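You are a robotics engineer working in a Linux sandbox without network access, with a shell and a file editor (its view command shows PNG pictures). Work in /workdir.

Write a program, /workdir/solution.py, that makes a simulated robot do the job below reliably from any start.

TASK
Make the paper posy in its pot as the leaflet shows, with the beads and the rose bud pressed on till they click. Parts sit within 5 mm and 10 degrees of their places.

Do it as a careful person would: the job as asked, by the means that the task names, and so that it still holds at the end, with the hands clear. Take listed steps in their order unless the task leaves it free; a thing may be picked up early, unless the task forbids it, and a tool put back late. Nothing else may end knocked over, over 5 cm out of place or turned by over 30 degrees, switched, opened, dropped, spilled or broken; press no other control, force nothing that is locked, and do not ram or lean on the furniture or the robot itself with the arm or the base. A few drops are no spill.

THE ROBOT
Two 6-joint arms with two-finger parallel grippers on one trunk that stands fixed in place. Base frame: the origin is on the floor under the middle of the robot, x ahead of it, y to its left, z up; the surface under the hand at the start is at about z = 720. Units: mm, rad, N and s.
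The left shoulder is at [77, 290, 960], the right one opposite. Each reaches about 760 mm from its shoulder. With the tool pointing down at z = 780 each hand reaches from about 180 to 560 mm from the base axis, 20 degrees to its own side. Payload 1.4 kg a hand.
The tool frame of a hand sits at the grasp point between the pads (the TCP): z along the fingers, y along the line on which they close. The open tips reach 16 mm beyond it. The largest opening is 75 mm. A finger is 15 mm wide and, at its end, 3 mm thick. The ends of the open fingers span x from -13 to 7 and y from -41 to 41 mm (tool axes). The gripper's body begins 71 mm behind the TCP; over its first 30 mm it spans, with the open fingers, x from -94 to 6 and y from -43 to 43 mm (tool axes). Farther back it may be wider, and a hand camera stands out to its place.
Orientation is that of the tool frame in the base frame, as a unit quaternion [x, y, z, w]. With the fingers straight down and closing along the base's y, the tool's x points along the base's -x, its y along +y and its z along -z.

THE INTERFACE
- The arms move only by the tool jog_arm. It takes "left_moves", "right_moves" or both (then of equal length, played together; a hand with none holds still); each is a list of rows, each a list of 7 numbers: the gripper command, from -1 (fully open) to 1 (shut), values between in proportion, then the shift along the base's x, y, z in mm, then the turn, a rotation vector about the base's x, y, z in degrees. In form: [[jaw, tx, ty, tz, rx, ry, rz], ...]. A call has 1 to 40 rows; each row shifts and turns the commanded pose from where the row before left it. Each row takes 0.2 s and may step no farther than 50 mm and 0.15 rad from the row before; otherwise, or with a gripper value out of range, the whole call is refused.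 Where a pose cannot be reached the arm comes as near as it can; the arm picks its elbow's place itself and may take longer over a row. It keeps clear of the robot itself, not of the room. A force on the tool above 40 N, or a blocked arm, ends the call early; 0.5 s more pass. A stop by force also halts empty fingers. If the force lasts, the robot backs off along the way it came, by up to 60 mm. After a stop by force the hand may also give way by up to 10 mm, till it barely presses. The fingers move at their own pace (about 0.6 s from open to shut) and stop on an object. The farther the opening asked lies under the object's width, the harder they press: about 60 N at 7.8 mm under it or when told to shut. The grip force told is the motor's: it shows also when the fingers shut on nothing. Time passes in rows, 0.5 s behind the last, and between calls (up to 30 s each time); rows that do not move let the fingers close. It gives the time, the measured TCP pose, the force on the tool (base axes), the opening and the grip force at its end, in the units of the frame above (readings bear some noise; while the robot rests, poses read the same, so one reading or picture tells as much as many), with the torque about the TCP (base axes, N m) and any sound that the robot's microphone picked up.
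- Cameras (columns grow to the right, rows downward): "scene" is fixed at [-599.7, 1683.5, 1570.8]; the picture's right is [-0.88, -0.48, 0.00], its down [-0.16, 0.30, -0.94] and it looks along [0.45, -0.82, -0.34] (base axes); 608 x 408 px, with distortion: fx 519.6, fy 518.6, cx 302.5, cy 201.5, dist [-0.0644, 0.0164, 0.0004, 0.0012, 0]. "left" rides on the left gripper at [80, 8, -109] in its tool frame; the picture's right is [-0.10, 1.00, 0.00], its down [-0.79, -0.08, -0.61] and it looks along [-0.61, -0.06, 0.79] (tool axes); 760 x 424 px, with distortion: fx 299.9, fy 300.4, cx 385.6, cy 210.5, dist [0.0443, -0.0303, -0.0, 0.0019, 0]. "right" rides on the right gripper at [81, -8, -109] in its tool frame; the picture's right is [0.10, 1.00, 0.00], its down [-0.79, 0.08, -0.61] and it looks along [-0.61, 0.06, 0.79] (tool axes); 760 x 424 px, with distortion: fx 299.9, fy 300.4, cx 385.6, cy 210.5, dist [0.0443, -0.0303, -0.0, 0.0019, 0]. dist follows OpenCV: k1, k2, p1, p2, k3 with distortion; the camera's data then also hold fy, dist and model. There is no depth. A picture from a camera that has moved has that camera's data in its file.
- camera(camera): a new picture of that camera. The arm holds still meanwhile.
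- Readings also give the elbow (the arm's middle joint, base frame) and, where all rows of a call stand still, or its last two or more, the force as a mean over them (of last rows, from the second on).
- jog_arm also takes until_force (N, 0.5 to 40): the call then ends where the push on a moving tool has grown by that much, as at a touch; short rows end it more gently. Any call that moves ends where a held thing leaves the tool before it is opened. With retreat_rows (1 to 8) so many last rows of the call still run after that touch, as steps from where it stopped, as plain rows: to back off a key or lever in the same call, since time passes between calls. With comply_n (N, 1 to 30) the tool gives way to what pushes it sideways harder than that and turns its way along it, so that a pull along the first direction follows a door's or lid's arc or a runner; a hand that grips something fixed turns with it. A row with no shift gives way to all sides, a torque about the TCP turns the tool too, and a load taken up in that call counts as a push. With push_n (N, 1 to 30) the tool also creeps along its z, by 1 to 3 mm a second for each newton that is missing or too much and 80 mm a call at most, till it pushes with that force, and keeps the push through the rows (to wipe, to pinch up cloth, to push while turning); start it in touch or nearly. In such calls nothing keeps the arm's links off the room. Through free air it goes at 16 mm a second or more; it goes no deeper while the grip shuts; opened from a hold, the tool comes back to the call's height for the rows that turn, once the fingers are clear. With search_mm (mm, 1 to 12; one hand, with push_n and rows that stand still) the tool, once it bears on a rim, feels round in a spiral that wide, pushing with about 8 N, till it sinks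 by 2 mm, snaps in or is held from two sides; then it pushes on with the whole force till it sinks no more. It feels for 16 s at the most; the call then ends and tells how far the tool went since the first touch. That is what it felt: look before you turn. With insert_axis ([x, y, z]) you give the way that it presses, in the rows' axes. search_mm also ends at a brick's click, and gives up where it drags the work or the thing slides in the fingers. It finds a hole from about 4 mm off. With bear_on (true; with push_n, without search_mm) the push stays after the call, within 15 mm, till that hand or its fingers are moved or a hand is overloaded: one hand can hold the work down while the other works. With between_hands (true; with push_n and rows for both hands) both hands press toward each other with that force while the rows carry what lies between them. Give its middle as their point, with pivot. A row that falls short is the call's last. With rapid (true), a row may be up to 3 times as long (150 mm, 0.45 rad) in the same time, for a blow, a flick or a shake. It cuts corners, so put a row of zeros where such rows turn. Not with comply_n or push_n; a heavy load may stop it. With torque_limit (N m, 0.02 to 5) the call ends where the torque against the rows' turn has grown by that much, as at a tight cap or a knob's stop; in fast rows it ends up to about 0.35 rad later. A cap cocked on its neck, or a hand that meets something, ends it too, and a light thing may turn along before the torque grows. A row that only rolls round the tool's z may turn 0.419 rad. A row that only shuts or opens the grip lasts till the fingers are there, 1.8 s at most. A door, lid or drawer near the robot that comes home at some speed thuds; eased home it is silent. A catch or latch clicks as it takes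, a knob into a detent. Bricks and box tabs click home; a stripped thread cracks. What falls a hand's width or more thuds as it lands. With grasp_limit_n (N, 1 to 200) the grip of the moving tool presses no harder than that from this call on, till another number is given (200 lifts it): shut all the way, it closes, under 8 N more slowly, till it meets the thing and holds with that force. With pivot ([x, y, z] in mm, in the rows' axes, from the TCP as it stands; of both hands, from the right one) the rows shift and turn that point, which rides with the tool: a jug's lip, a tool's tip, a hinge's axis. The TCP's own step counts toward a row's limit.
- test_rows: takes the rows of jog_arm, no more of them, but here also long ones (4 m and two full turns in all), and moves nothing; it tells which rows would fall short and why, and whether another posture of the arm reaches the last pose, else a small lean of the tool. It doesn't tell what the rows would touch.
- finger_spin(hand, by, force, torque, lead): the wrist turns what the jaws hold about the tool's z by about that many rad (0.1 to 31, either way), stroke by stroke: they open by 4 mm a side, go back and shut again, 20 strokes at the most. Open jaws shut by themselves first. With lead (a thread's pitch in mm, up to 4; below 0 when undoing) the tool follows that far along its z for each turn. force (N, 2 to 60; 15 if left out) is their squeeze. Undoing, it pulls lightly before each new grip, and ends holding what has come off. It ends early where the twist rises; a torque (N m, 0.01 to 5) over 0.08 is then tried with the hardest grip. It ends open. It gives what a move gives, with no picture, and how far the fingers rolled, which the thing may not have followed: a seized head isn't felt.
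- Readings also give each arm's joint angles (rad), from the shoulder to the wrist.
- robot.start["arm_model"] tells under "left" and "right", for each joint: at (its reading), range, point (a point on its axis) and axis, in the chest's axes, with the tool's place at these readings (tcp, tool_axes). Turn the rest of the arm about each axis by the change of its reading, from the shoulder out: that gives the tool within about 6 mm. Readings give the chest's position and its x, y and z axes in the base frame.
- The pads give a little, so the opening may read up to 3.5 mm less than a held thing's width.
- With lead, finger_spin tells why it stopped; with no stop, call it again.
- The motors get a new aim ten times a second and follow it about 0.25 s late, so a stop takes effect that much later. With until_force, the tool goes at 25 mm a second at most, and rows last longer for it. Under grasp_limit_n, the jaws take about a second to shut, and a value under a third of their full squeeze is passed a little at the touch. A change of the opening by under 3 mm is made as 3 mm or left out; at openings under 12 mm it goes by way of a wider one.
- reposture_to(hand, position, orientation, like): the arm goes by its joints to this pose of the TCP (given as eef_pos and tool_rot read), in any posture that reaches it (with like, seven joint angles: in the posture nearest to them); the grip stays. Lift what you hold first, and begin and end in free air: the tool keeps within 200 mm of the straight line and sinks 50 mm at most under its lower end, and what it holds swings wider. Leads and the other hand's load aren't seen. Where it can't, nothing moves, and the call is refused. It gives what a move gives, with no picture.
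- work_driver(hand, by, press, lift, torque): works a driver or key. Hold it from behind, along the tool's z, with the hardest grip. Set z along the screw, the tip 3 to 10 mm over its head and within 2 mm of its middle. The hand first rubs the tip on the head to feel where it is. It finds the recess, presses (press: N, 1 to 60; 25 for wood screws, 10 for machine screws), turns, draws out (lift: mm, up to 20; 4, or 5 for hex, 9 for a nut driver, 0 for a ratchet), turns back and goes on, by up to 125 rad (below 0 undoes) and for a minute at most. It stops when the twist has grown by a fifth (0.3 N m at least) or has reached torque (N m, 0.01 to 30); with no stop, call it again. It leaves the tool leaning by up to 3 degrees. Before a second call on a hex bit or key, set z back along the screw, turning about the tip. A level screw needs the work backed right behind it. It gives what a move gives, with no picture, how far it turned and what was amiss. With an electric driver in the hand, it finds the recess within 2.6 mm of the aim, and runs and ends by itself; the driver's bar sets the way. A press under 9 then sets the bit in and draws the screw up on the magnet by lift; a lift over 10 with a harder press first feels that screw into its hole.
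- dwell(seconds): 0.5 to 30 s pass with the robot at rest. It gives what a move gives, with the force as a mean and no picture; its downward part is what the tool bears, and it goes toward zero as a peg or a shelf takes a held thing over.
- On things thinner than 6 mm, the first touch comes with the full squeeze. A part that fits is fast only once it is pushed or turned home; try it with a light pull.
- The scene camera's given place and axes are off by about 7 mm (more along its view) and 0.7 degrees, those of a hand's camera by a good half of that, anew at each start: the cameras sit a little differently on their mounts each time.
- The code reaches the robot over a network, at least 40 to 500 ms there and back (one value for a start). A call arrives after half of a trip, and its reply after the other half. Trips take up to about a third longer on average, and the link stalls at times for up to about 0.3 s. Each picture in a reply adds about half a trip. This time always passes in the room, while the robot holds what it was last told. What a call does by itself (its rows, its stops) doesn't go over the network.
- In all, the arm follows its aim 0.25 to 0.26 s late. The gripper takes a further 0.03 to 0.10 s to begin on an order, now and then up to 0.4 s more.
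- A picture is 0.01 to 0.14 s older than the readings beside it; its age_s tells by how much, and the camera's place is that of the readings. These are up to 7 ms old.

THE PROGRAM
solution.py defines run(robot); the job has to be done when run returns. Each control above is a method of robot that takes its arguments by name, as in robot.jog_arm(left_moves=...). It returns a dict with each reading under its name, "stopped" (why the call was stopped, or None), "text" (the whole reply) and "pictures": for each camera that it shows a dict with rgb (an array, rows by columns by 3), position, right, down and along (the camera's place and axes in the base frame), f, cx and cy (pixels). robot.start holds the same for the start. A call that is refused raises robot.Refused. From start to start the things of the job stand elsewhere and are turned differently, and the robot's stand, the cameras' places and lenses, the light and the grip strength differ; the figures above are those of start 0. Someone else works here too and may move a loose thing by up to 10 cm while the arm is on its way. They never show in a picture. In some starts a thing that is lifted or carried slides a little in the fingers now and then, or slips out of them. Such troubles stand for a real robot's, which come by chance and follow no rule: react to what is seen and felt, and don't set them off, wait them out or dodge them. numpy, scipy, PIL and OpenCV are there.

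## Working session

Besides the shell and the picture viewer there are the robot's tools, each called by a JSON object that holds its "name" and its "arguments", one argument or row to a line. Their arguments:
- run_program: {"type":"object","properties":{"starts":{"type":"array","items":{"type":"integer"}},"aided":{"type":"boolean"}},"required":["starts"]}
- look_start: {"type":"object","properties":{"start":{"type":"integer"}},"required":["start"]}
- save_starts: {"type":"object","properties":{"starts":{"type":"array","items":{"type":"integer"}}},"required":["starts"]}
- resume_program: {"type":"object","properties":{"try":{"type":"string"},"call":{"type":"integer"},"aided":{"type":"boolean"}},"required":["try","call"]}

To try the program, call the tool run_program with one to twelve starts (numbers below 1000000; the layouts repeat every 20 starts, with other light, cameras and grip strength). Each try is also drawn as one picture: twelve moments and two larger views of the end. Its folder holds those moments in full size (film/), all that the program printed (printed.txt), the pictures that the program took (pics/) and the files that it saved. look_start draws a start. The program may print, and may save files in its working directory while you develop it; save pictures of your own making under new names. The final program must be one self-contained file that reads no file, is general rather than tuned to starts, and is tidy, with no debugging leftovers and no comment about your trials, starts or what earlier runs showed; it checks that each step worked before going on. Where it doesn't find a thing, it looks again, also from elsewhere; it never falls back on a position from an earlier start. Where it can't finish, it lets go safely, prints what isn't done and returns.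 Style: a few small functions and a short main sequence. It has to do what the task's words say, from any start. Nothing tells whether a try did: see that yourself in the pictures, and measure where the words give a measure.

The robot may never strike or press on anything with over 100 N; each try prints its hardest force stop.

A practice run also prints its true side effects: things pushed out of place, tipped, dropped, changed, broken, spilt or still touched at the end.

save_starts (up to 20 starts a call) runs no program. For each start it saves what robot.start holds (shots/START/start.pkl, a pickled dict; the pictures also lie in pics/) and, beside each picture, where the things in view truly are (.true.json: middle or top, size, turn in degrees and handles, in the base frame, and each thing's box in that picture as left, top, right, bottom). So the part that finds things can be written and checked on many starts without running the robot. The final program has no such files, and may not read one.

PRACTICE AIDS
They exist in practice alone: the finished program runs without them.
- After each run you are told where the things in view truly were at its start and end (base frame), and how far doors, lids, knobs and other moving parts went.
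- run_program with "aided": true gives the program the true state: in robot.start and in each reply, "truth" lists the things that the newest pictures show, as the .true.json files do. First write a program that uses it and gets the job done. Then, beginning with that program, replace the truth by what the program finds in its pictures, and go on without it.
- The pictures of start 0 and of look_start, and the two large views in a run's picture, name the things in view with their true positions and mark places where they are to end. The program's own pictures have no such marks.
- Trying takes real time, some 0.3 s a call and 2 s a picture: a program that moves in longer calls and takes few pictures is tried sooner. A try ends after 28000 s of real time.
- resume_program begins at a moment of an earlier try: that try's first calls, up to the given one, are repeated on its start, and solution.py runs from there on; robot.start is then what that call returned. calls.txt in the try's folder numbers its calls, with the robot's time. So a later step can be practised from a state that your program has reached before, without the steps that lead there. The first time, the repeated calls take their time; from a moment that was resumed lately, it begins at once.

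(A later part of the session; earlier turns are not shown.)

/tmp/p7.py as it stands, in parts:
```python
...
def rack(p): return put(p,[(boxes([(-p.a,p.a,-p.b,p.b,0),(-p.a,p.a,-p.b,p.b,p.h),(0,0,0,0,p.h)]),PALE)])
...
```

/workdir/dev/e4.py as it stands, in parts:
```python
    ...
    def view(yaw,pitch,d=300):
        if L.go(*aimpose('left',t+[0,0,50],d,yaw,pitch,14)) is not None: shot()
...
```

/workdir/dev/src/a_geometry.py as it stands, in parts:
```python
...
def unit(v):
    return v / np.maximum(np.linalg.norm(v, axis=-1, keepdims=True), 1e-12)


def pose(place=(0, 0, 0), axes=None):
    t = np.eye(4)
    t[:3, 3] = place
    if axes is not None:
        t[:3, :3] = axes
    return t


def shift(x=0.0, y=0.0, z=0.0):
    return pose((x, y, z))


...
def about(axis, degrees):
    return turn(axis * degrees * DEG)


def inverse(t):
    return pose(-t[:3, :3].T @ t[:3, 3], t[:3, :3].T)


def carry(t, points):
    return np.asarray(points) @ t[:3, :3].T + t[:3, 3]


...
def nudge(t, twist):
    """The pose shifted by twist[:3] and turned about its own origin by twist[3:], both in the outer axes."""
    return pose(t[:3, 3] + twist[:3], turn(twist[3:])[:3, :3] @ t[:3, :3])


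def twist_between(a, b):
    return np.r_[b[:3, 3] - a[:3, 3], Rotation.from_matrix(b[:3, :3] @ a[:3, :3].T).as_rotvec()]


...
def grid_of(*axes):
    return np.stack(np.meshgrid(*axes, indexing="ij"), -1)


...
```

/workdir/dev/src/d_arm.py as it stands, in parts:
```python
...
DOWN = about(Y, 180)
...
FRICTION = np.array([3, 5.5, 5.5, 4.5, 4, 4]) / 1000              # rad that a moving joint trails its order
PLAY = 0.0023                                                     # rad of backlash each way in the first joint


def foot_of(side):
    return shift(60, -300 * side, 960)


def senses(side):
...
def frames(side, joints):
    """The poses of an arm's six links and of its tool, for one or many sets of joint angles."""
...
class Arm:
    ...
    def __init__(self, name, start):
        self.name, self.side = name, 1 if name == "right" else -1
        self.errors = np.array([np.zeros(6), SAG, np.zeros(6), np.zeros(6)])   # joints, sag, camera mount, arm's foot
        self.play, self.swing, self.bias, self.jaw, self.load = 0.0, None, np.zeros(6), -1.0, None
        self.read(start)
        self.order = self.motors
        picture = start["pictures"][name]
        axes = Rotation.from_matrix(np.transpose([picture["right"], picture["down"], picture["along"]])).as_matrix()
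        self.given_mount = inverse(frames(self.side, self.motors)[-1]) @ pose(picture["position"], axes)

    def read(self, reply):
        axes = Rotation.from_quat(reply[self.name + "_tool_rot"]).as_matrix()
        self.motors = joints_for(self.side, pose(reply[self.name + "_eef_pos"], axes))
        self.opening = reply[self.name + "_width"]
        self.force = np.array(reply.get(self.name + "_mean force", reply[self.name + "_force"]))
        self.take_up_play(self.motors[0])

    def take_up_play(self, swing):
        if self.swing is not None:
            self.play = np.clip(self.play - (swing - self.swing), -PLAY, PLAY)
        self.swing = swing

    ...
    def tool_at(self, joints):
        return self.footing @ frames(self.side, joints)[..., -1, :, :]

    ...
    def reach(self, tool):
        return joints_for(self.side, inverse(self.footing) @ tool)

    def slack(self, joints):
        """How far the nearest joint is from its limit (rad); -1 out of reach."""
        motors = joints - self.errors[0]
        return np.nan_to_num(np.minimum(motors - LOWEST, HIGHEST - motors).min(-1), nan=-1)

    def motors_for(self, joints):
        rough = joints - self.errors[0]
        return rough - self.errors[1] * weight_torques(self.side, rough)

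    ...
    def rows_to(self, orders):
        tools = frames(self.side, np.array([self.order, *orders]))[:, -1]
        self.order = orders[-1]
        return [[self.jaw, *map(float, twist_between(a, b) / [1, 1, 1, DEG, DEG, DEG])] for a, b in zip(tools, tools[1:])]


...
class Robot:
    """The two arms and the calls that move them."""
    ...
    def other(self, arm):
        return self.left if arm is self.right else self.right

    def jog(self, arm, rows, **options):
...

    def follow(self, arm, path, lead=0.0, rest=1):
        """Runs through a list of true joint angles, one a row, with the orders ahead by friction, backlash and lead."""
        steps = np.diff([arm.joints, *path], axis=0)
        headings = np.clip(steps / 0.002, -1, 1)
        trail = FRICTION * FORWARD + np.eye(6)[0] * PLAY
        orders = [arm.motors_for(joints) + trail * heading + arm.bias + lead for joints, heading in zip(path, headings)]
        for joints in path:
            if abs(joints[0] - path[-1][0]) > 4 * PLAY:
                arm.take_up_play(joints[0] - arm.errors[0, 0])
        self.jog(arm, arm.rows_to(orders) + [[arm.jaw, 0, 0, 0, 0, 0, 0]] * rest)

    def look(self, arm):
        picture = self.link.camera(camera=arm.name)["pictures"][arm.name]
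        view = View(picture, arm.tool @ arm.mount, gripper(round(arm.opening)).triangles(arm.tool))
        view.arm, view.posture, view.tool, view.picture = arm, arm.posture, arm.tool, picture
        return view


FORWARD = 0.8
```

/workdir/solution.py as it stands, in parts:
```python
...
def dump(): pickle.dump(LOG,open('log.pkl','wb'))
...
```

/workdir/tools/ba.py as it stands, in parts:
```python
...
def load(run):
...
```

```bash
cd /workdir && cat dev/src/e_calibrate.py tools/lib.py; cat /tmp/c1.py; cat dev/base0.py; cat dev/e5.py
```

```text
# ---------------------------------------------------------------- calibration

def fingers_mask(view):
    mask = np.zeros(view.size[::-1], np.uint8)
    for triangle in view.project(view.jaws):
        cv2.fillConvexPoly(mask, np.round(triangle).astype(np.int32), 1)
    return cv2.dilate(mask, np.ones((15, 15))) > 0


def find_fingers(arm, views):
    """Sets the camera's mount by the open fingers, which stand still in all views. Returns how sure it is."""
    still = dict(views[0].picture, rgb=np.median([view.raw for view in views], axis=0))
    tips = Shape(*[((boxes([FINGER[0] * [1, 1, 0, 0, 1], *FINGER[:3]]) + 37.5 * Y) * [1, side, 1], DARK) for side in (1, -1)])
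    sighting = (tips, View(still, arm.given_mount), lambda x: arm.given_mount @ inverse(nudge(arm.given_mount, x)), ())
    fit = max((Fit([sighting], MOUNT_SPREAD, (12, 8, 5, 3, 2, 1.5), np.r_[guess, 0, 0, 0])
               for guess in (np.zeros(3), *np.eye(3) * 6, *np.eye(3) * -6)), key=Fit.support)
    arm.errors[2] = fit.x
    return fit.spread + np.diag([0.3, 0.3, 0.3, 0.002, 0.002, 0.002]) ** 2


def features(view):
    grey = cv2.cvtColor(view.raw, cv2.COLOR_RGB2GRAY)
    points, looks = cv2.SIFT_create(1200, contrastThreshold=0.02).detectAndCompute(grey, np.uint8(~fingers_mask(view)))
    if len(points) < 20:
        return np.zeros((1, 2)), np.zeros((1, 128), np.float32), np.ones(1)
    return (view.slopes([np.subtract(point.pt, 0.25) for point in points]), np.sqrt(looks / looks.sum(1, keepdims=True)),
            np.array([point.size for point in points]))


def matches(one, other):
    alike = one[1] @ other[1].T
    rows, best = np.arange(len(alike)), alike.argmax(1)
    mutual, first = alike.argmax(0)[best] == rows, alike[rows, best]
    alike[rows, best] = 0
    pairs = np.c_[rows, best][mutual & (1 - first < 0.55 * (1 - alike.max(1)))]
    if len(pairs) < 16:
        return pairs[:0]
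    _, fits = cv2.findEssentialMat(one[0][pairs[:, 0]], other[0][pairs[:, 1]], np.eye(3), cv2.RANSAC, 0.999, 0.7 / 300)
    return pairs[fits[:, 0] > 0] if fits is not None and fits.sum() >= 14 else pairs[:0]


def landmarks(views):
    """Points seen in three views or more, and for each sighting of one: its view, its point, its slopes, its weight."""
    found = [features(view) for view in views]
    first = np.cumsum([0] + [len(f[0]) for f in found])
    links = np.concatenate([matches(found[i], found[j]) + first[[i, j]]
                            for i, j in itertools.combinations(range(len(views)), 2)])
    track = connected_components(coo_matrix((np.ones(len(links)), links.T), (first[-1],) * 2), directed=False)[1]
    slopes, sizes = (np.concatenate([f[k] for f in found]) for k in (0, 2))
    source = np.repeat(np.arange(len(views)), np.diff(first))
    cameras = np.array([view.camera for view in views])[source]
    rays = unit(np.einsum("nij,nj->ni", cameras[:, :3, :3], np.c_[slopes, np.ones(len(slopes))]))
    points, members = [], []
    for number in np.flatnonzero(np.bincount(track) >= 3):
        seen = np.flatnonzero(track == number)
        across, eyes = np.eye(3) - rays[seen, :, None] * rays[seen, None], cameras[seen, :3, 3]
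        if len(set(source[seen])) == len(seen) and np.linalg.eigvalsh(across.mean(0))[0] > 0.008:
            point = np.linalg.solve(across.sum(0), np.einsum("nij,nj->i", across, eyes))
            if 100 < ((point - eyes) * rays[seen]).sum(1).min() < 900:
                points.append(point)
                members.append(seen)
    if len(points) < 100:
        raise Trouble("the cameras see too little to calibrate the arms")
    seen = np.concatenate(members)
    which = np.repeat(np.arange(len(points)), [len(m) for m in members])
    return np.array(points), (source[seen], which, slopes[seen], 1 / (1 + (sizes[seen] / 5) ** 2))


def place_view(view, wobble=0.0):
    arm = view.arm
    view.tool = arm.tool_at(arm.true_joints(*view.posture) + wobble)
    view.camera = view.tool @ arm.mount
    return view.camera


def camera_slopes(view, wobble):
    """How the view's camera moves with each of its arm's errors."""
    camera, errors, columns = place_view(view, wobble), view.arm.errors.reshape(-1), []
    for k in range(len(errors)):
        errors[k] += 1e-5
        columns.append(twist_between(camera, place_view(view, wobble)) / 1e-5)
        errors[k] -= 1e-5
    view.camera = camera
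    return np.transpose(columns)


def normal_equations(cameras, points, sightings, scale):
    """Least squares of the sightings with the points solved out: matrix and gradient for the cameras' twists, a
    function that gives the points' step from these twists, and the errors in pixels."""
    source, which, slopes, weight = sightings
    axes, away = cameras[source, :3, :3], points[which] - cameras[source, :3, 3]
    p = np.einsum("nji,nj->ni", axes, away)
    error = 300 * (p[:, :2] / p[:, 2:] - slopes)
    miss = np.linalg.norm(error, axis=1)
    root = np.sqrt(weight / (1 + (miss / scale) ** 2))[:, None] / max(scale / 2, 0.5)
    by_point = axes.transpose(0, 2, 1)
    by_point = (by_point[:, :2] - (p[:, :2] / p[:, 2:])[..., None] * by_point[:, 2:]) * (300 * root / p[:, 2:])[..., None]
    by_camera = np.concatenate([-by_point, np.cross(by_point, away[:, None])], 2)
    rows, count = np.arange(error.size + 1), len(error)
    a = bsr_matrix((by_camera, source, rows[:count + 1]), (2 * count, 6 * len(cameras)))
    b = bsr_matrix((by_point, which, rows[:count + 1]), (2 * count, 3 * len(points)))
    blocks = np.tile(np.eye(3) * 1e-6, (len(points), 1, 1))
    np.add.at(blocks, which, by_point.transpose(0, 2, 1) @ by_point)
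    solve = bsr_matrix((np.linalg.inv(blocks), rows[:len(points)], rows[:len(points) + 1]))
    error, mixed = (error * root).ravel(), (b.T @ a).toarray()
    alone, along = solve @ (b.T @ error), solve @ mixed
    return ((a.T @ a).toarray() - mixed.T @ along, a.T @ error - mixed.T @ alone,
            lambda twists: -(alone + along @ twists).reshape(-1, 3), miss)


def calibrate(robot, views):
    """Finds the errors of both arms, by making all views agree on the landmarks that they share."""
    spreads = []
    for arm, foot in ((robot.right, 1e-3), (robot.left, 1)):
        mount = find_fingers(arm, [view for view in views if view.arm is arm])
        spreads += [np.eye(6) * (2.5 * DEG) ** 2, np.diag(0.3 * SAG + 0.02 * DEG) ** 2, mount,
                    np.diag(foot * np.repeat([15, 0.7 * DEG], 3)) ** 2]
    for view in views:
        place_view(view)
        view.jaws = gripper(75).triangles(view.tool)
    points, sightings = landmarks(views)
    prior = np.linalg.inv(block_diag(*spreads, np.eye(6 * len(views)) * (0.05 * DEG) ** 2))
    x = np.zeros(len(prior))
    for scale in np.r_[np.geomspace(30, 0.5, 9), 0.5, 0.5]:
        slope = np.zeros((len(views), 6, len(x)))
        for k, view in enumerate(views):
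            own, first = camera_slopes(view, x[48 + 6 * k:][:6]), 24 * robot.arms.index(view.arm)
            slope[k, :, first:first + 24], slope[k, :, 48 + 6 * k:54 + 6 * k] = own, own[:, :6]
        slope = slope.reshape(-1, len(x))
        matrix, gradient, follow, miss = normal_equations(np.array([v.camera for v in views]), points, sightings, scale)
        step = -np.linalg.solve(slope.T @ matrix @ slope + prior, slope.T @ gradient + prior @ x)
        x, points = x + step, points + follow(slope @ step)
        for arm, change in zip(robot.arms, step[:48].reshape(2, 4, 6)):
            arm.errors += change
    if np.median(miss) > 0.8:
        raise Trouble("the views of the two arms don't agree")
    for k, view in enumerate(views):
        place_view(view, x[48 + 6 * k:][:6])
        view.jaws = gripper(75).triangles(view.tool)
    note("calibrated", len(points), len(miss), np.median(miss), x[48:].reshape(-1, 6).std(0) / DEG)
    return points


MOUNT_SPREAD = np.repeat([5, 0.4 * DEG], 3)


import glob,pickle,time,sys,os
for _f in sorted(glob.glob('/workdir/dev/src/*.py')): exec(compile(open(_f).read(),_f,'exec'))
np.set_printoptions(precision=2,suppress=True,linewidth=200)
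from PIL import Image
def note(*a): print(*[np.round(x,2) if isinstance(x,(float,np.floating)) else x for x in a])
def sheet(ims,cols,out='/workdir/view/a.png'):
    h=max(i.shape[0] for i in ims);w=max(i.shape[1] for i in ims);S=np.zeros((h*((len(ims)+cols-1)//cols),w*cols,3),np.uint8)
    for k,i in enumerate(ims): S[k//cols*h:k//cols*h+i.shape[0],k%cols*w:k%cols*w+i.shape[1]]=i
    Image.fromarray(S).save(out)
def overlay(view,things,c,mm=40,size=480,gain=1.4,screens=()):
    half=max(10,int(mm*300/max(view.depth(np.array(c,float)),40)));s=size/2/half
    x0,y0=np.round(view.project(np.array(c,float))-half).astype(int)
    M=np.array([[s,0,-x0*s+(s-1)/2],[0,s,-y0*s+(s-1)/2]],float)
    im=cv2.warpAffine(np.uint8(view.raw),M,(size,size),flags=cv2.INTER_CUBIC);im=(255*(im/255.)**(1/gain)).astype(np.uint8)
    for k,(shape,T) in enumerate(things):
        cs=carry(T,shape.corners);o=Outline(shape,cs,view,screens,spacing=max(1.2,5/s))
        for p in o.pixels(cs)@M[:,:2].T+M[:,2]: cv2.circle(im,tuple(np.round(p*16).astype(int)),11,[(0,255,255),(255,0,255)][k%2],-1,cv2.LINE_AA,4)
    return np.ascontiguousarray(im[::-1,::-1])
exec(open('/workdir/tools/lib.py').read())
class L: pass
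for s in range(3):
    log=pickle.load(open(f'/workdir/runs/006_start{s}/log.pkl','rb'));link=L();link.start=log[0];robot=Robot(link);views=[]
    for r in log[1:]:
        if 'state' in r:
            for h,p in r['pictures'].items():
                link.camera=lambda camera:r
                views.append(robot.look(getattr(robot,h)))
        elif 'cmd' in r:
            for a in robot.arms:a.read(r)
    sub=[v for v in views if v.arm is robot.right][::4]+[v for v in views if v.arm is robot.left][::3]
    t=time.time();calibrate(robot,sub);print(len(sub),time.time()-t)
    for a in robot.arms: print(a.errors[0]/DEG,a.errors[1]/DEG,a.errors[2][:3],a.errors[2][3:]/DEG,a.errors[3][:3],a.errors[3][3:]/DEG)
    V=pickle.load(open(f'/workdir/data/kba{s}.pkl','rb'))[0][:80]
    A=np.array([place_view(v)[:3,3]+v.camera[:3,2]*150 for v in views]);B=np.array([v['Ck']+v['Rk'][:,2]*150 for v in V])
    R=Rotation.align_vectors(B-B.mean(0),A-A.mean(0))[0];e=R.apply(A-A.mean(0))-B+B.mean(0)
    print('gauge',R.as_rotvec()/DEG,B.mean(0)-A.mean(0),'err',np.sqrt((e**2).mean(0)),abs(e).max(0),'ang',np.std([(R*Rotation.from_matrix(v.camera[:3,:3]@w['Rk'].T)).as_rotvec()/DEG for v,w in zip(views,V)],0))
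import numpy as np, pickle, os, time
from scipy.spatial.transform import Rotation as Rot
exec(open('/workdir/dev/kin0.py').read())
LOG=[]
def keep(r,**kw):
    d={k:v for k,v in r.items() if k!='pictures'}
    d['pictures']={c:{a:b for a,b in p.items()} for c,p in r.get('pictures',{}).items()}
    d.update(kw); LOG.append(d); return r
def dump(): pickle.dump(LOG,open('log.pkl','wb'))
def ori(yaw=0,pitch=0,roll=0):
    return Rz(np.radians(yaw))@Ry(-np.radians(pitch))@Rz(np.radians(roll))@DOWN
def aimpose(h,target,dist,yaw,pitch,up=0,roll=0):
    R=ori(yaw,pitch,roll); sg=-1 if h=='right' else 1
    c=np.array([81,8*sg,-109.]); al=np.array([-0.61,-0.06*sg,0.79]); dn=np.array([-0.79,-0.08*sg,-0.61])
    v=al*np.cos(np.radians(up))-dn*np.sin(np.radians(up))
    return np.array(target)-R@(c+v*dist),R
class Arm:
    def __init__(s,robot,hand):
        s.robot=robot;s.h=hand;s.r=robot.start;s.jaw=-1;s.sync()
    def sync(s):
        s.p=np.array(s.r[s.h+'_eef_pos']);s.R=Rot.from_quat(s.r[s.h+'_tool_rot']).as_matrix()
    def go(s,p,R=None,jaw=None,step=30,still=2,**kw):
        R=s.R if R is None else R
        if jaw is not None: s.jaw=jaw
        d=np.array(p,float)-s.p; w=Rot.from_matrix(R@s.R.T).as_rotvec()
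        n=int(max(np.linalg.norm(d)/step,np.linalg.norm(w)/0.12))+1
        m=min(margin(s.h,s.p+d*k/n,Rot.from_rotvec(w*k/n).as_matrix()@s.R) for k in range(1,n+1))
        if m<0.01:
            print('SKIP',s.h,np.round(p),m); return None
        rows=[[s.jaw,*(d/n),*np.degrees(w/n)]]*n+[[s.jaw,0,0,0,0,0,0]]*still
        for i in range(0,len(rows),40):
            r=s.robot.jog_arm(**{s.h+'_moves':[list(map(float,x)) for x in rows[i:i+40]]},**kw)
            if r['stopped']: break
        s.p=np.array(p,float);s.R=R;s.r=r
        keep(r,cmd=(s.h,s.p.copy(),R))
        e=np.array(r[s.h+'_eef_pos'])-s.p; a=np.degrees(Rot.from_matrix(Rot.from_quat(r[s.h+'_tool_rot']).as_matrix()@R.T).as_rotvec())
        print(s.h,np.round(s.p),'err',np.round(e,1),np.round(a,2),'F',r[s.h+'_force'],'w',r[s.h+'_width'],r['stopped'] or '', 'OUT' if 'out of reach' in r['text'] else '')
        if r['stopped'] or 'out of reach' in r['text']: s.sync()
        return r
    def look(s,**kw): return keep(s.robot.camera(camera=s.h),state=s.r and {k:v for k,v in s.r.items() if k not in('pictures','text')},**kw)
    def aim(s,*a,**k):
        if s.go(*aimpose(s.h,*a,**k)) is not None: s.look()
import sys;sys.path.insert(0,'/workdir/tools')
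import geo
CAL=geo.getcal(0)
def truth_of(h,p,R): return geo.true_pose(CAL,h,np.array(p),R,(np.array(p),R))[:2]
def aim_for(h,p,R):
    a,B=np.array(p,float),R
    for i in range(6):
        t,Rt=truth_of(h,a,B);a=a+p-t;B=R@Rt.T@B
    return a,B
def run(robot):
    keep(robot.start)
    np.set_printoptions(precision=1,suppress=True,linewidth=200)
    L=Arm(robot,'left');A=Arm(robot,'right');h='right'
    L.go([300,250,1000],ori(0,0))
    def to(p,R,fb=2,**k):
        a,B=aim_for(h,np.array(p,float),R);r=A.go(a,B,**k)
        for i in range(fb):
            e=a-r[h+'_eef_pos'];r=A.go(A.p+e,A.R)
        return r
    R=ori(26,25)
    to([500,-85,850],R,0,jaw=0.5)
    A.look()
    for d,n in (([-.44,.9,0],10),([.44,-.9,0],14),([-.44,.9,0],8),([0,0,1],6),([0,0,-1],8),([.9,.44,0],6),([-.9,-.44,0],6)):
        for i in range(n): A.go(A.p+np.array(d)*.8,A.R,still=1);A.look()
    top=np.array([516.1,-75.1,799.4])
    to(top+[0,0,30]-R[:,2]*10,R);A.look()
    to(top+[0,0,-6]-R[:,2]*10,R,3);A.look()
    print('F0',robot.dwell(seconds=1)[h+'_force'])
    A.go(A.p,jaw=1,still=6);A.look()
    A.go(A.p+[0,0,25]);A.look()
    print('F1',robot.dwell(seconds=1)['text'][-700:])
    A.go(A.p+[0,0,25]);A.look()
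    print('F1',robot.dwell(seconds=1)[h+'_force'])
    A.go(A.p+[-60,0,0]);A.go(A.p+[-70,110,0],Rz(.9)@A.R);A.look()
    print('F2',robot.dwell(seconds=1)[h+'_force'])
    A.go(A.p+[0,0,-52],step=8);A.look()
    A.go(A.p,jaw=0.4,still=4)
    A.go(A.p+[0,0,80]);A.look()
    dump()
```

View /workdir/start0/pics/000_right.png

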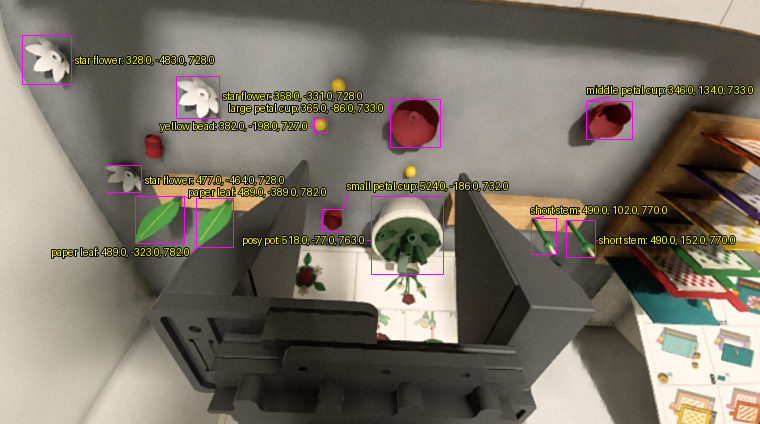

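```bash
cd /workdir && ls runs/010_start0 runs/010_start0/* | head -40; cat shots/0/pics/*right*.true.json | head -c 3000; ls view | head -50; cat tools/survey.py
```

```text
runs/010_start0/calls.txt
runs/010_start0/film.png
runs/010_start0/log.pkl
runs/010_start0/printed.txt
runs/010_start0/solution.py

runs/010_start0:
calls.txt
film
film.png
log.pkl
pics
printed.txt
solution.py

runs/010_start0/film:
00_0s.png
01_11s.png
02_23s.png
03_35s.png
04_47s.png
05_59s.png
06_72s.png
07_84s.png
08_97s.png
09_110s.png
10_124s.png
11_131s.png

runs/010_start0/pics:
000_left.json
000_left.png
000_right.json
000_right.png
000_scene.json
000_scene.png
003_right.json
003_right.png
006_right.json
006_right.png
{"time_s": 0.0, "things": [{"name": "posy pot", "centre": [518.0, -77.0, 763.0], "size": [100.0, 100.0, 85.0], "yaw": 86.0, "tilt": 0, "foot_top_z": [720.0, 805.0], "box": [371, 196, 443, 274]}, {"name": "paper leaf", "centre": [489.0, -257.0, 782.0], "size": [2.0, 32.0, 112.0], "yaw": 0.0, "tilt": 1, "foot_top_z": [726.0, 838.0]}, {"name": "paper leaf", "centre": [489.0, -323.0, 782.0], "size": [2.0, 32.0, 112.0], "yaw": 0.0, "tilt": 1, "foot_top_z": [726.0, 838.0], "box": [196, 198, 233, 247]}, {"name": "paper leaf", "centre": [489.0, -389.0, 782.0], "size": [2.0, 32.0, 112.0], "yaw": 0.0, "tilt": 1, "foot_top_z": [726.0, 838.0], "box": [135, 196, 184, 243]}, {"name": "short stem", "centre": [490.0, 152.0, 770.0], "size": [14.0, 14.0, 89.0], "yaw": -90.0, "tilt": 0, "foot_top_z": [726.0, 815.0], "box": [566, 220, 595, 257]}, {"name": "star flower", "centre": [358.0, -331.0, 728.0], "size": [48.0, 43.0, 17.0], "yaw": 110.0, "tilt": 0, "foot_top_z": [720.0, 737.0], "box": [176, 76, 219, 118]}, {"name": "short stem", "centre": [490.0, 102.0, 770.0], "size": [14.0, 14.0, 89.0],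 "yaw": -90.0, "tilt": 0, "foot_top_z": [726.0, 815.0], "box": [531, 218, 556, 254]}, {"name": "star flower", "centre": [328.0, -483.0, 728.0], "size": [48.0, 43.0, 17.0], "yaw": 117.0, "tilt": 0, "foot_top_z": [720.0, 737.0], "box": [22, 35, 71, 84]}, {"name": "short stem", "centre": [490.0, 52.0, 770.0], "size": [14.0, 14.0, 89.0], "yaw": -90.0, "tilt": 0, "foot_top_z": [726.0, 815.0]}, {"name": "star flower", "centre": [477.0, -464.0, 728.0], "size": [48.0, 43.0, 17.0], "yaw": 164.0, "tilt": 0, "foot_top_z": [720.0, 737.0], "box": [105, 165, 141, 192]}, {"name": "long stem", "centre": [490.0, 2.0, 791.0], "size": [14.0, 14.0, 130.0], "yaw": -90.0, "tilt": 0, "foot_top_z": [726.0, 856.0]}, {"name": "rose calyx", "centre": [613.0, 180.0, 725.0], "size": [50.0, 52.0, 10.0], "yaw": 120.0, "tilt": 0, "foot_top_z": [720.0, 730.0]}, {"name": "large petal cup", "centre": [365.0, -86.0, 733.0], "size": [55.0, 58.0, 26.0], "yaw": -58.0, "tilt": 0, "foot_top_z": [720.0, 746.0], "box": [390, 99, 440, 147]}, {"name": "middle petal cup", "centre": [346.0, 134.0, 733.0], "size": [41.0, 43.0, 26.0], "yaw": -97.0, "tilt": 0, "foot_top_z": [720.0, 746.0], "box": [586, 101, 632, 139]}, {"name": "small petal cup", "centre": [524.0, -186.0, 732.0], "size": [28.0, 30.0, 25.0], "yaw": 71.0, "tilt": 0, "foot_top_z": [720.0, 745.0], "box": [322, 209, 343, 231]}, {"name": "yellow bead", "centre": [382.0, -198.0, 727.0], "size": [15.0, 15.0, 14.0], "yaw": 45.0, "tilt": 0, "foot_top_z": [720.0, 733.0], "box": [314, 118, 327, 132]}]}a.png
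all_left0.png
all_left1.png
all_right0.png
all_right1.png
all_scene0.png
all_scene1.png
b.png
import json,glob,pickle,numpy as np
ab={'large petal cup':'L','middle petal cup':'M','small petal cup':'S','rose calyx':'C','star flower':'F','yellow bead':'b','posy pot':'POT','long stem':'ls'}
for s in range(20):
    st=pickle.load(open(f'shots/{s}/start.pkl','rb'))
    th={}
    for c in ['scene','left','right']:
        for t in json.load(open(f'shots/{s}/pics/000_{c}.true.json'))['things']:
            th[(t['name'],tuple(t['centre']))]=t
    print(s,' '.join(f"{ab.get(t['name'],t['name'])}({t['centre'][0]:.0f},{t['centre'][1]:.0f})" for k,t in sorted(th.items()) if t['name'] not in('paper leaf','short stem')))
    p=st['right'] if 'right' in st else st['pictures']['right']
    print('      f',p['f'],p['cx'],p['cy'],p['dist'])
```

```bash
cd /workdir
cat > dev/src/f_space.py <<'EOF'


# ---------------------------------------------------------------- free space

def balls(a, b, radius):
    count = int(np.linalg.norm(np.subtract(b, a)) / (1.3 * radius)) + 2
    return np.c_[np.linspace(a, b, count), np.full(count, radius)]


LINK_BALLS = [(1, balls((0, 0, 60), (0, 0, 264), 40)), (2, balls((0, 0, 60), (245, 0, 60), 36)),
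              (3, balls((0, 0, 0), (70, 0, -20), 34)), (3, balls((45, 0, -74), (70, 0, -74), 38))]


@functools.lru_cache(None)
def hand_balls(side, opening):
    """Balls (x, y, z, radius) that fill the hand, in the tool's frame."""
    rows = [balls((-81, y, -73), (-5, y, -73), 14) for y in (-41, -20, 0, 20, 41)]
    rows += [balls((-44, 0, -100), (-44, 0, -175), 35), balls((-10, 0, -123), (70, 0, -123), 13),
             balls((86, -16 * side, -120), (86, 0, -120), 22)]
    z = FINGER[0, 4] - 1
    while z > -60:
        back, front, inner, outer = (np.interp(-z, -FINGER[:, 4], column) for column in FINGER.T[:4])
        r = (outer - inner) / 2
        rows += [balls((back + r, y, z), (front - r, y, z), r) for y in np.array([1, -1]) * (opening / 2 + inner + r)]
        z -= max(1.3 * r, 3)
    return np.concatenate(rows)


def arm_balls(arm, joints, opening, carried=np.zeros((0, 3))):
    """Centres (posture, ball, xyz) and radii of the balls that fill an arm and what it carries."""
    chain = arm.footing @ frames(arm.side, np.atleast_2d(joints))
    groups = [*LINK_BALLS, (6, hand_balls(arm.side, round(opening))), (6, np.c_[carried, np.ones(len(carried))])]
    centres = [group[:, :3] @ chain[:, k, :3, :3].transpose(0, 2, 1) + chain[:, k, None, :3, 3] for k, group in groups]
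    return np.concatenate(centres, 1), np.concatenate([group[:, 3] for _, group in groups])


def block(low, high, frame=np.eye(4)):
    return frame @ pose(np.add(low, high) / 2), np.subtract(high, low) / 2


# In the bench's frame, whose origin is on the table midway between the racks: wall, back wall, leaflets, card rack.
FURNITURE = [block((-600, -500, -50), (400, -420, 900)), block((299, -500, -50), (400, 900, 900)),
             block((0, -200, 0), (120, 233, 310), shift(x=103) @ about(Y, 29.8)),
             block((0, 432, 0), (120, 900, 310), shift(x=103) @ about(Y, 29.8)),
             block((-162, 358, 0), (96, 510, 30)), block((-162, 375, 0), (96, 510, 190))]
TRUNK = block((-300, -390, 0), (140, 390, 905))


class Space:
    """Tells how far an arm keeps from the table, the furniture, the other arm and the given points of things."""

    def __init__(self, bench, points, other=None):
        self.level = inverse(bench)[2]
        self.blocks = [(inverse(bench @ frame), half) for frame, half in FURNITURE] + [(inverse(TRUNK[0]), TRUNK[1])]
        self.clouds = [(cKDTree(points), 0)]
        if other is not None:
            centres, radii = arm_balls(other, other.joints, other.opening, other.carried)
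            around = unit(grid_of(*[(-1, 0, 1)] * 3).reshape(-1, 3))
            self.clouds.append((cKDTree((centres[0, :, None] + radii[:, None, None] * around).reshape(-1, 3)), 30))

    def gap(self, arm, joints, opening, carried=np.zeros((0, 3)), most=15.0):
        """The least distance for each posture, less what has to be kept from furniture and arm; at most most."""
        centres, radii = arm_balls(arm, joints, opening, carried)
        gaps = np.minimum((centres @ self.level[:3] + self.level[3] - radii).min(1), most)
        for frame, half in self.blocks:
            outside = abs(carry(frame, centres)) - half
            distance = np.linalg.norm(np.maximum(outside, 0), axis=2) + np.minimum(outside.max(2), 0)
            gaps = np.minimum(gaps, (distance - radii).min(1) - 8)
        for tree, keep in self.clouds:
            for group in (radii < 7, radii >= 7):
                rest = gaps > -5
                distance = tree.query(centres[rest][:, group], distance_upper_bound=radii[group].max() + keep + most)[0]
                gaps[rest] = np.minimum(gaps[rest], (distance - radii[group]).min(1) - keep)
        return gaps


def sweep(arm, corners, step=22.0):
    """Postures along straight lines in joint space, about step mm apart at the hand and slower at the end."""
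    path = []
    for a, b in zip(corners, corners[1:]):
        tools = arm.tool_at(np.linspace(a, b, 9))
        moves = np.array([twist_between(s, t) for s, t in zip(tools, tools[1:])])
        length = 8 * max(np.linalg.norm(moves[:, :3], axis=1).max(), 210 * np.linalg.norm(moves[:, 3:], axis=1).max(),
                         150 * abs(b - a).max() / 8)
        count = int(length / step) + 1
        shares = np.arange(1, count + 1) / count
        if count > 1 or length > step / 3:
            shares = np.r_[shares[:-1], 1 - 0.5 / count, 1 - 0.15 / count, 1]
        path += list(a + np.outer(shares, b - a))
    return np.array(path)


def straight(arm, a, b, step=5.0):
    """Postures that take the tool along a straight line from pose a to pose b."""
    twist = twist_between(a, b)
    count = int(max(np.linalg.norm(twist[:3]), 200 * np.linalg.norm(twist[3:])) / step) + 1
    return arm.reach(np.array([nudge(a, twist * share) for share in np.arange(1, count + 1) / count]))


def aimed(place, yaw, pitch, lean=0):
    """A tool pose that heads yaw degrees to the left, pitch forward from straight down and leans sideways."""
    return pose(place) @ about(Z, yaw) @ about(Y, -pitch) @ about(X, lean) @ DOWN


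def home(arm):
    return arm.reach(aimed((270, -300 * arm.side, 1030), 0, 0))


def raised(arm, joints, height):
    """The posture with the tool that much higher, drawn in towards the shoulder as far as needed."""
    tool = arm.tool_at(joints)
    inward = unit((foot_of(arm.side)[:3, 3] - tool[:3, 3]) * [1, 1, 0])
    options = arm.reach(np.array([pose(Z * height + inward * d) @ tool for d in range(0, 200, 20)]))
    return next((option for option in options if arm.slack(option) > 0.05), home(arm))


def route(space, arm, goal):
    """A clear path of postures to the goal, or None."""
    start, hand = arm.joints, (arm.opening, arm.carried)
    ends = space.gap(arm, np.array([start, goal]), *hand)
    heights = sorted(itertools.product((0, 50, 120, 220), repeat=2), key=sum)
    for (first, last), middle in itertools.chain(zip(heights, itertools.repeat([])), zip(heights, itertools.repeat([home(arm)]))):
        corners = [start, *[raised(arm, start, first)][:first], *middle, *[raised(arm, goal, last)][:last], goal]
        fine = sweep(arm, corners, 9.0)
        places = arm.tool_at(fine)[:, :3, 3]
        away = [np.linalg.norm(places - arm.tool_at(end)[:3, 3], axis=1) for end in (start, goal)]
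        needed = np.minimum(14, np.minimum(*[gap - 1.5 + 0.12 * distance for gap, distance in zip(ends, away)]))
        if (space.gap(arm, fine, *hand) >= needed).all():
            return sweep(arm, corners)
    return None


# Where each hand looks from at first, for the right one: place, yaw, pitch and lean. The left one's are mirrored.
SURVEY = [((270, -300, 1030), 0, -5, 0), ((290, -300, 960), -35, 5, -12), ((400, -300, 975), -25, 22, -15),
          ((480, -270, 985), 20, 28, 10), ((420, -190, 1030), 55, 8, 0), ((330, -170, 925), -20, -8, 12),
          ((480, -110, 945), -15, 22, -10), ((470, -20, 950), 50, 32, 18), ((340, -10, 925), 85, -6, -14),
          ((290, -90, 1010), 25, 28, -22), ((260, -170, 930), 60, 12, 22)]


def survey(robot):
    views = []
    for arm in robot.arms:
        robot.follow(arm, sweep(arm, [arm.joints, home(arm)]))
    for arm in robot.arms:
        for (x, y, z), yaw, pitch, lean in SURVEY:
            tool = aimed((x, y * arm.side, z), yaw * arm.side, pitch, lean * arm.side)
            robot.follow(arm, sweep(arm, [arm.joints, arm.reach(tool)]), rest=2)
            views.append(robot.look(arm))
        robot.follow(arm, sweep(arm, [arm.joints, home(arm)]))
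    return views
EOF
python - <<'EOF'
import re
s=open('/workdir/dev/src/d_arm.py').read()
s=s.replace("""        self.play, self.swing, self.bias, self.jaw, self.load = 0.0, None, np.zeros(6), -1.0, None
""","""        self.play, self.swing, self.jaw, self.carried = 0.0, None, -1.0, np.zeros((0, 3))
        self.bias, self.heading = np.zeros(6), np.zeros(6)
""")
a=s.index("    def follow(self");b=s.index("    def look(self")
s=s[:a]+'''    def follow(self, arm, path, lead=0.0, rest=1):
        """Runs through a list of true joint angles, one a row, with the orders ahead by friction, backlash and lead."""
        orders = []
        for joints, step in zip(path, np.diff([arm.joints, *path], axis=0)):
            arm.heading = np.clip(arm.heading + step / 0.0005, -1, 1)
            orders.append(arm.motors_for(joints) + TRAIL * arm.heading + arm.bias + lead)
            if abs(joints[0] - path[-1][0]) > 4 * PLAY:
                arm.take_up_play(joints[0] - arm.errors[0, 0])
        self.jog(arm, arm.rows_to(orders) + [[arm.jaw, 0, 0, 0, 0, 0, 0]] * rest)
        trace(arm, path[-1])

'''+s[b:]
s=s.replace("\n\nFORWARD = 0.8\n","")
s=s.replace("PLAY = 0.0023 ","PLAY = 0.0023 ").replace("\n\n\ndef foot_of","\nTRAIL = 0.8 * FRICTION + PLAY * np.eye(6)[0]\n\n\ndef foot_of")
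open('/workdir/dev/src/d_arm.py','w').write(s)
EOF
cat > /tmp/t1.py <<'EOF'
exec(open('/workdir/tools/lib.py').read())
class L: pass
link=L();link.start=pickle.load(open('/workdir/shots/0/start.pkl','rb'));robot=Robot(link)
print(len(hand_balls(1,75)))
for arm in robot.arms:
    o=robot.other(arm);o.motors=home(o)
    q=home(arm)
    for (x,y,z),yaw,pitch,lean in SURVEY:
        g=arm.reach(aimed((x,y*arm.side,z),yaw*arm.side,pitch,lean*arm.side))
        p=sweep(arm,[q,g]) if np.isfinite(g).all() else None
        if p is None: print('unreach',x,y,z);continue
        q=g;gaps=[]
        for bx,by in((486,-170),(536,-20),(486,-20)):
            pts=carry(shift(bx,by,720),grid_of(np.arange(-245,100,10.),np.arange(-400,350,10.),[140.]).reshape(-1,3))
            t=time.time();gaps.append(Space(shift(bx,by,720),pts,o).gap(arm,p,75,most=80).min())
        print(arm.name,g,round(arm.slack(g),2),len(p),np.array(gaps),round(time.time()-t,3))
for s in range(20):
    st=pickle.load(open(f'/workdir/shots/{s}/start.pkl','rb'));print(s,st['left_eef_pos'],st['right_eef_pos'])
EOF
python /tmp/t1.py
```

```text
233
right [ 0.    0.02  1.62  1.58  1.57 -0.  ] -0.06 3 [66.98 66.98 66.98] 0.008
right [0.04 0.03 1.88 1.29 1.79 0.67] 0.23 9 [66.97 46.42 46.42] 0.012
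right [0.14 0.22 1.6  1.13 2.   0.59] 0.39 8 [65.51 48.22 48.22] 0.012
right [-0.03  0.36  1.4   0.98  1.23 -0.35] 0.54 13 [63.11 61.11 61.11] 0.017
right [ 0.33  0.5   0.98  1.55  1.49 -0.63] -0.03 9 [59.73 59.73 59.73] 0.012
right [0.23 0.25 1.81 1.08 1.32 0.59] 0.44 15 [41.46 41.46 41.46] 0.013
right [0.5  0.77 0.9  1.32 1.96 0.77] 0.2 11 [45.16 45.16 45.16] 0.012
right [ 0.47  0.69  1.07  0.98  1.07 -0.39] 0.54 17 [50.36 50.36 50.36] 0.014
right [ 0.96  0.63  1.25  1.23  1.83 -0.54] 0.29 13 [38.37 38.37 38.37] 0.013
right [0.97 0.07 1.68 1.17 2.15 0.56] 0.35 14 [49.09 49.09 49.09] 0.009
right [ 0.4   0.08  1.97  1.17  1.14 -0.71] 0.35 16 [40.99 40.99 40.99] 0.016
left [-0.    0.02  1.62  1.58  1.57  0.  ] -0.06 3 [66.98 66.98 66.98] 0.01
left [0.04 0.03 1.88 1.29 1.79 0.67] 0.23 9 [20.35 66.97 62.31] 0.014
left [0.14 0.22 1.6  1.13 2.   0.59] 0.39 8 [19.92 51.38 44.06] 0.005
left [-0.03  0.36  1.4   0.98  1.23 -0.35] 0.54 13 [32.03 49.9  49.9 ] 0.014
left [ 0.33  0.5   0.98  1.55  1.49 -0.63] -0.03 9 [51.32 59.73 59.73] 0.007
left [0.23 0.25 1.81 1.08 1.32 0.59] 0.44 15 [-11.04  41.46  41.46] 0.014
left [0.5  0.77 0.9  1.32 1.96 0.77] 0.2 11 [-8.38 45.16 45.16] 0.006
left [ 0.47  0.69  1.07  0.98  1.07 -0.39] 0.54 17 [50.36 50.36 50.36] 0.008
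left [ 0.96  0.63  1.25  1.23  1.83 -0.54] 0.29 13 [38.37 38.37 38.37] 0.007
left [0.97 0.07 1.68 1.17 2.15 0.56] 0.35 14 [49.09 49.09 49.09] 0.007
left [ 0.4   0.08  1.97  1.17  1.14 -0.71] 0.35 16 [20.34 40.99 40.99] 0.007
0 [309.1, 125.4, 987.8] [308.9, -124.1, 965.5]
1 [315.6, 106.0, 964.6] [332.2, -213.1, 964.8]
2 [304.0, 137.9, 965.7] [255.5, -469.4, 964.7]
3 [315.9, 110.0, 965.7] [295.8, -155.0, 1004.8]
4 [265.1, 68.3, 966.0] [293.9, -158.7, 1014.2]
5 [285.4, 425.5, 963.8] [344.3, -240.2, 965.4]
6 [287.0, 421.3, 962.3] [319.6, -231.2, 1014.1]
7 [273.2, 192.1, 1023.4] [318.6, -88.7, 964.5]
8 [266.2, 455.3, 1008.3] [254.6, -100.2, 1014.8]
9 [304.3, 390.7, 962.9] [307.5, -247.2, 965.7]
10 [321.0, 94.1, 965.2] [300.7, -158.5, 1022.4]
11 [284.6, 175.1, 1002.1] [307.7, -129.8, 990.9]
12 [312.3, 117.1, 965.9] [310.8, -119.8, 965.9]
13 [317.8, 100.4, 965.8] [248.0, -479.4, 964.6]
14 [261.3, 76.4, 1012.3] [312.0, -119.4, 964.8]
15 [333.6, 210.1, 965.7] [289.6, -420.4, 963.3]
16 [322.3, 83.2, 966.6] [228.9, -502.3, 1013.4]
17 [286.6, 168.8, 1014.8] [270.3, -37.7, 966.3]
18 [313.7, 112.3, 965.6] [265.1, -457.3, 963.3]
19 [267.4, 57.5, 966.1] [335.1, -203.4, 965.6]
```

```bash
cd /workdir && python - <<'EOF'
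s=open('/workdir/dev/src/f_space.py').read()
a=s.index("SURVEY = [");b=s.index("def survey")
s=s[:a]+'''SURVEY = [((250, -300, 1000), 0, 0, 0), ((290, -300, 975), -35, 5, -12), ((400, -300, 985), -25, 22, -15),
          ((480, -270, 985), 20, 28, 10), ((410, -190, 1020), 55, 18, 0), ((330, -130, 965), -20, -8, 12),
          ((480, -80, 965), -15, 24, -10), ((470, -20, 950), 50, 32, 18), ((340, -10, 925), 85, -6, -14),
          ((290, -90, 1010), 25, 28, -22), ((260, -150, 945), 60, 12, 22)]


'''+s[b:]
s=s.replace("aimed((270, -300 * arm.side, 1030), 0, 0)","aimed((270, -300 * arm.side, 1020), 0, 15)")
open('/workdir/dev/src/f_space.py','w').write(s)
EOF
python /tmp/t1.py | head -23
cat > dev/debug.py <<'EOF'


# ---- development only
import pickle, time
LOG = open("log.txt", "w")
TRACE, SHOTS = [], []
np.set_printoptions(precision=2, suppress=True, linewidth=200)
def note(*a):
    print(*[np.round(x, 2) if isinstance(x, (float, np.floating)) else x for x in a], file=LOG, flush=True)
def trace(arm, goal):
    TRACE.append(dict(arm=arm.name, goal=np.array(goal), order=arm.order.copy(), motors=arm.motors.copy(), joints=arm.joints, play=arm.play,
                      heading=arm.heading.copy(), bias=arm.bias.copy(), force=arm.force, opening=arm.opening))
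def packed(view):
    return dict(arm=view.arm.name, picture=view.picture, posture=view.posture, camera=view.camera, tool=view.tool, jaws=view.jaws)
EOF
cat > dev/e6.py <<'EOF'
def run(link):
    robot = Robot(link)
    views = survey(robot)
    pickle.dump(dict(start=link.start, views=[packed(v) for v in views]), open("survey.pkl", "wb"))
    rng = np.random.default_rng(int(abs(link.start["left_eef_pos"][0]) * 10))
    arm = robot.arms[rng.integers(2)]
    for k in range(3):
        tool = aimed((rng.uniform(330, 450), rng.uniform(-80, 60), rng.uniform(900, 940)), arm.side * rng.uniform(10, 60), rng.uniform(5, 30), rng.uniform(-20, 20))
        goal = arm.reach(tool)
        if arm.slack(goal) < 0.1:
            continue
        robot.follow(arm, sweep(arm, [arm.joints, goal]))
        for i in range(14):
            if i % 4 == 3:
                tool = pose(rng.normal(size=3) * [1.5, 1.5, 2.5]) @ tool
            robot.follow(arm, [arm.reach(tool)])
    pickle.dump(TRACE, open("trace.pkl", "wb"))
EOF
cat dev/src/*.py dev/debug.py dev/e6.py > solution.py
```

```text
233
right [ 0.   -0.14  1.88  1.41  1.57 -0.  ] 0.11 5 [65.22 65.22 65.22] 0.005
right [0.04 0.03 1.82 1.35 1.79 0.67] 0.17 9 [66.58 46.42 46.42] 0.006
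right [0.14 0.22 1.56 1.17 2.   0.59] 0.35 8 [65.51 48.22 48.22] 0.005
right [-0.03  0.36  1.4   0.98  1.23 -0.35] 0.54 13 [63.11 61.11 61.11] 0.006
right [ 0.29  0.28  1.33  1.28  1.38 -0.65] 0.24 8 [63.38 63.38 63.38] 0.005
right [0.34 0.26 1.64 1.22 1.32 0.71] 0.3 16 [64.63 64.63 64.63] 0.007
right [0.56 0.89 0.61 1.49 2.   0.83] 0.03 11 [44.93 44.93 44.93] 0.007
right [ 0.47  0.69  1.07  0.98  1.07 -0.39] 0.54 17 [45.52 45.52 45.52] 0.007
right [ 0.96  0.63  1.25  1.23  1.83 -0.54] 0.29 13 [38.37 38.37 38.37] 0.007
right [0.97 0.07 1.68 1.17 2.15 0.56] 0.35 14 [49.09 49.09 49.09] 0.007
right [ 0.46  0.09  1.89  1.21  1.14 -0.64] 0.31 16 [55.91 55.91 55.91] 0.007
left [-0.   -0.14  1.88  1.41  1.57  0.  ] 0.11 5 [65.22 65.22 65.22] 0.005
left [0.04 0.03 1.82 1.35 1.79 0.67] 0.17 9 [35.01 66.58 66.58] 0.006
left [0.14 0.22 1.56 1.17 2.   0.59] 0.35 8 [34.12 61.62 56.18] 0.005
left [-0.03  0.36  1.4   0.98  1.23 -0.35] 0.54 13 [40.87 54.96 54.96] 0.006
left [ 0.29  0.28  1.33  1.28  1.38 -0.65] 0.24 8 [51.71 63.38 63.38] 0.005
left [0.34 0.26 1.64 1.22 1.32 0.71] 0.3 16 [40.5  64.63 64.63] 0.007
left [0.56 0.89 0.61 1.49 2.   0.83] 0.03 11 [44.93 44.93 44.93] 0.006
left [ 0.47  0.69  1.07  0.98  1.07 -0.39] 0.54 17 [45.52 45.52 45.52] 0.008
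left [ 0.96  0.63  1.25  1.23  1.83 -0.54] 0.29 13 [38.37 38.37 38.37] 0.007
left [0.97 0.07 1.68 1.17 2.15 0.56] 0.35 14 [49.09 49.09 49.09] 0.007
left [ 0.46  0.09  1.89  1.21  1.14 -0.64] 0.31 16 [39.67 55.91 55.91] 0.007
```

```bash
cd /workdir && sed -i 's/((480, -80, 965), -15, 24, -10)/((470, -80, 965), -10, 30, -10)/' dev/src/f_space.py && cat dev/src/*.py dev/debug.py dev/e6.py > solution.py
```

```text
(no output)
```

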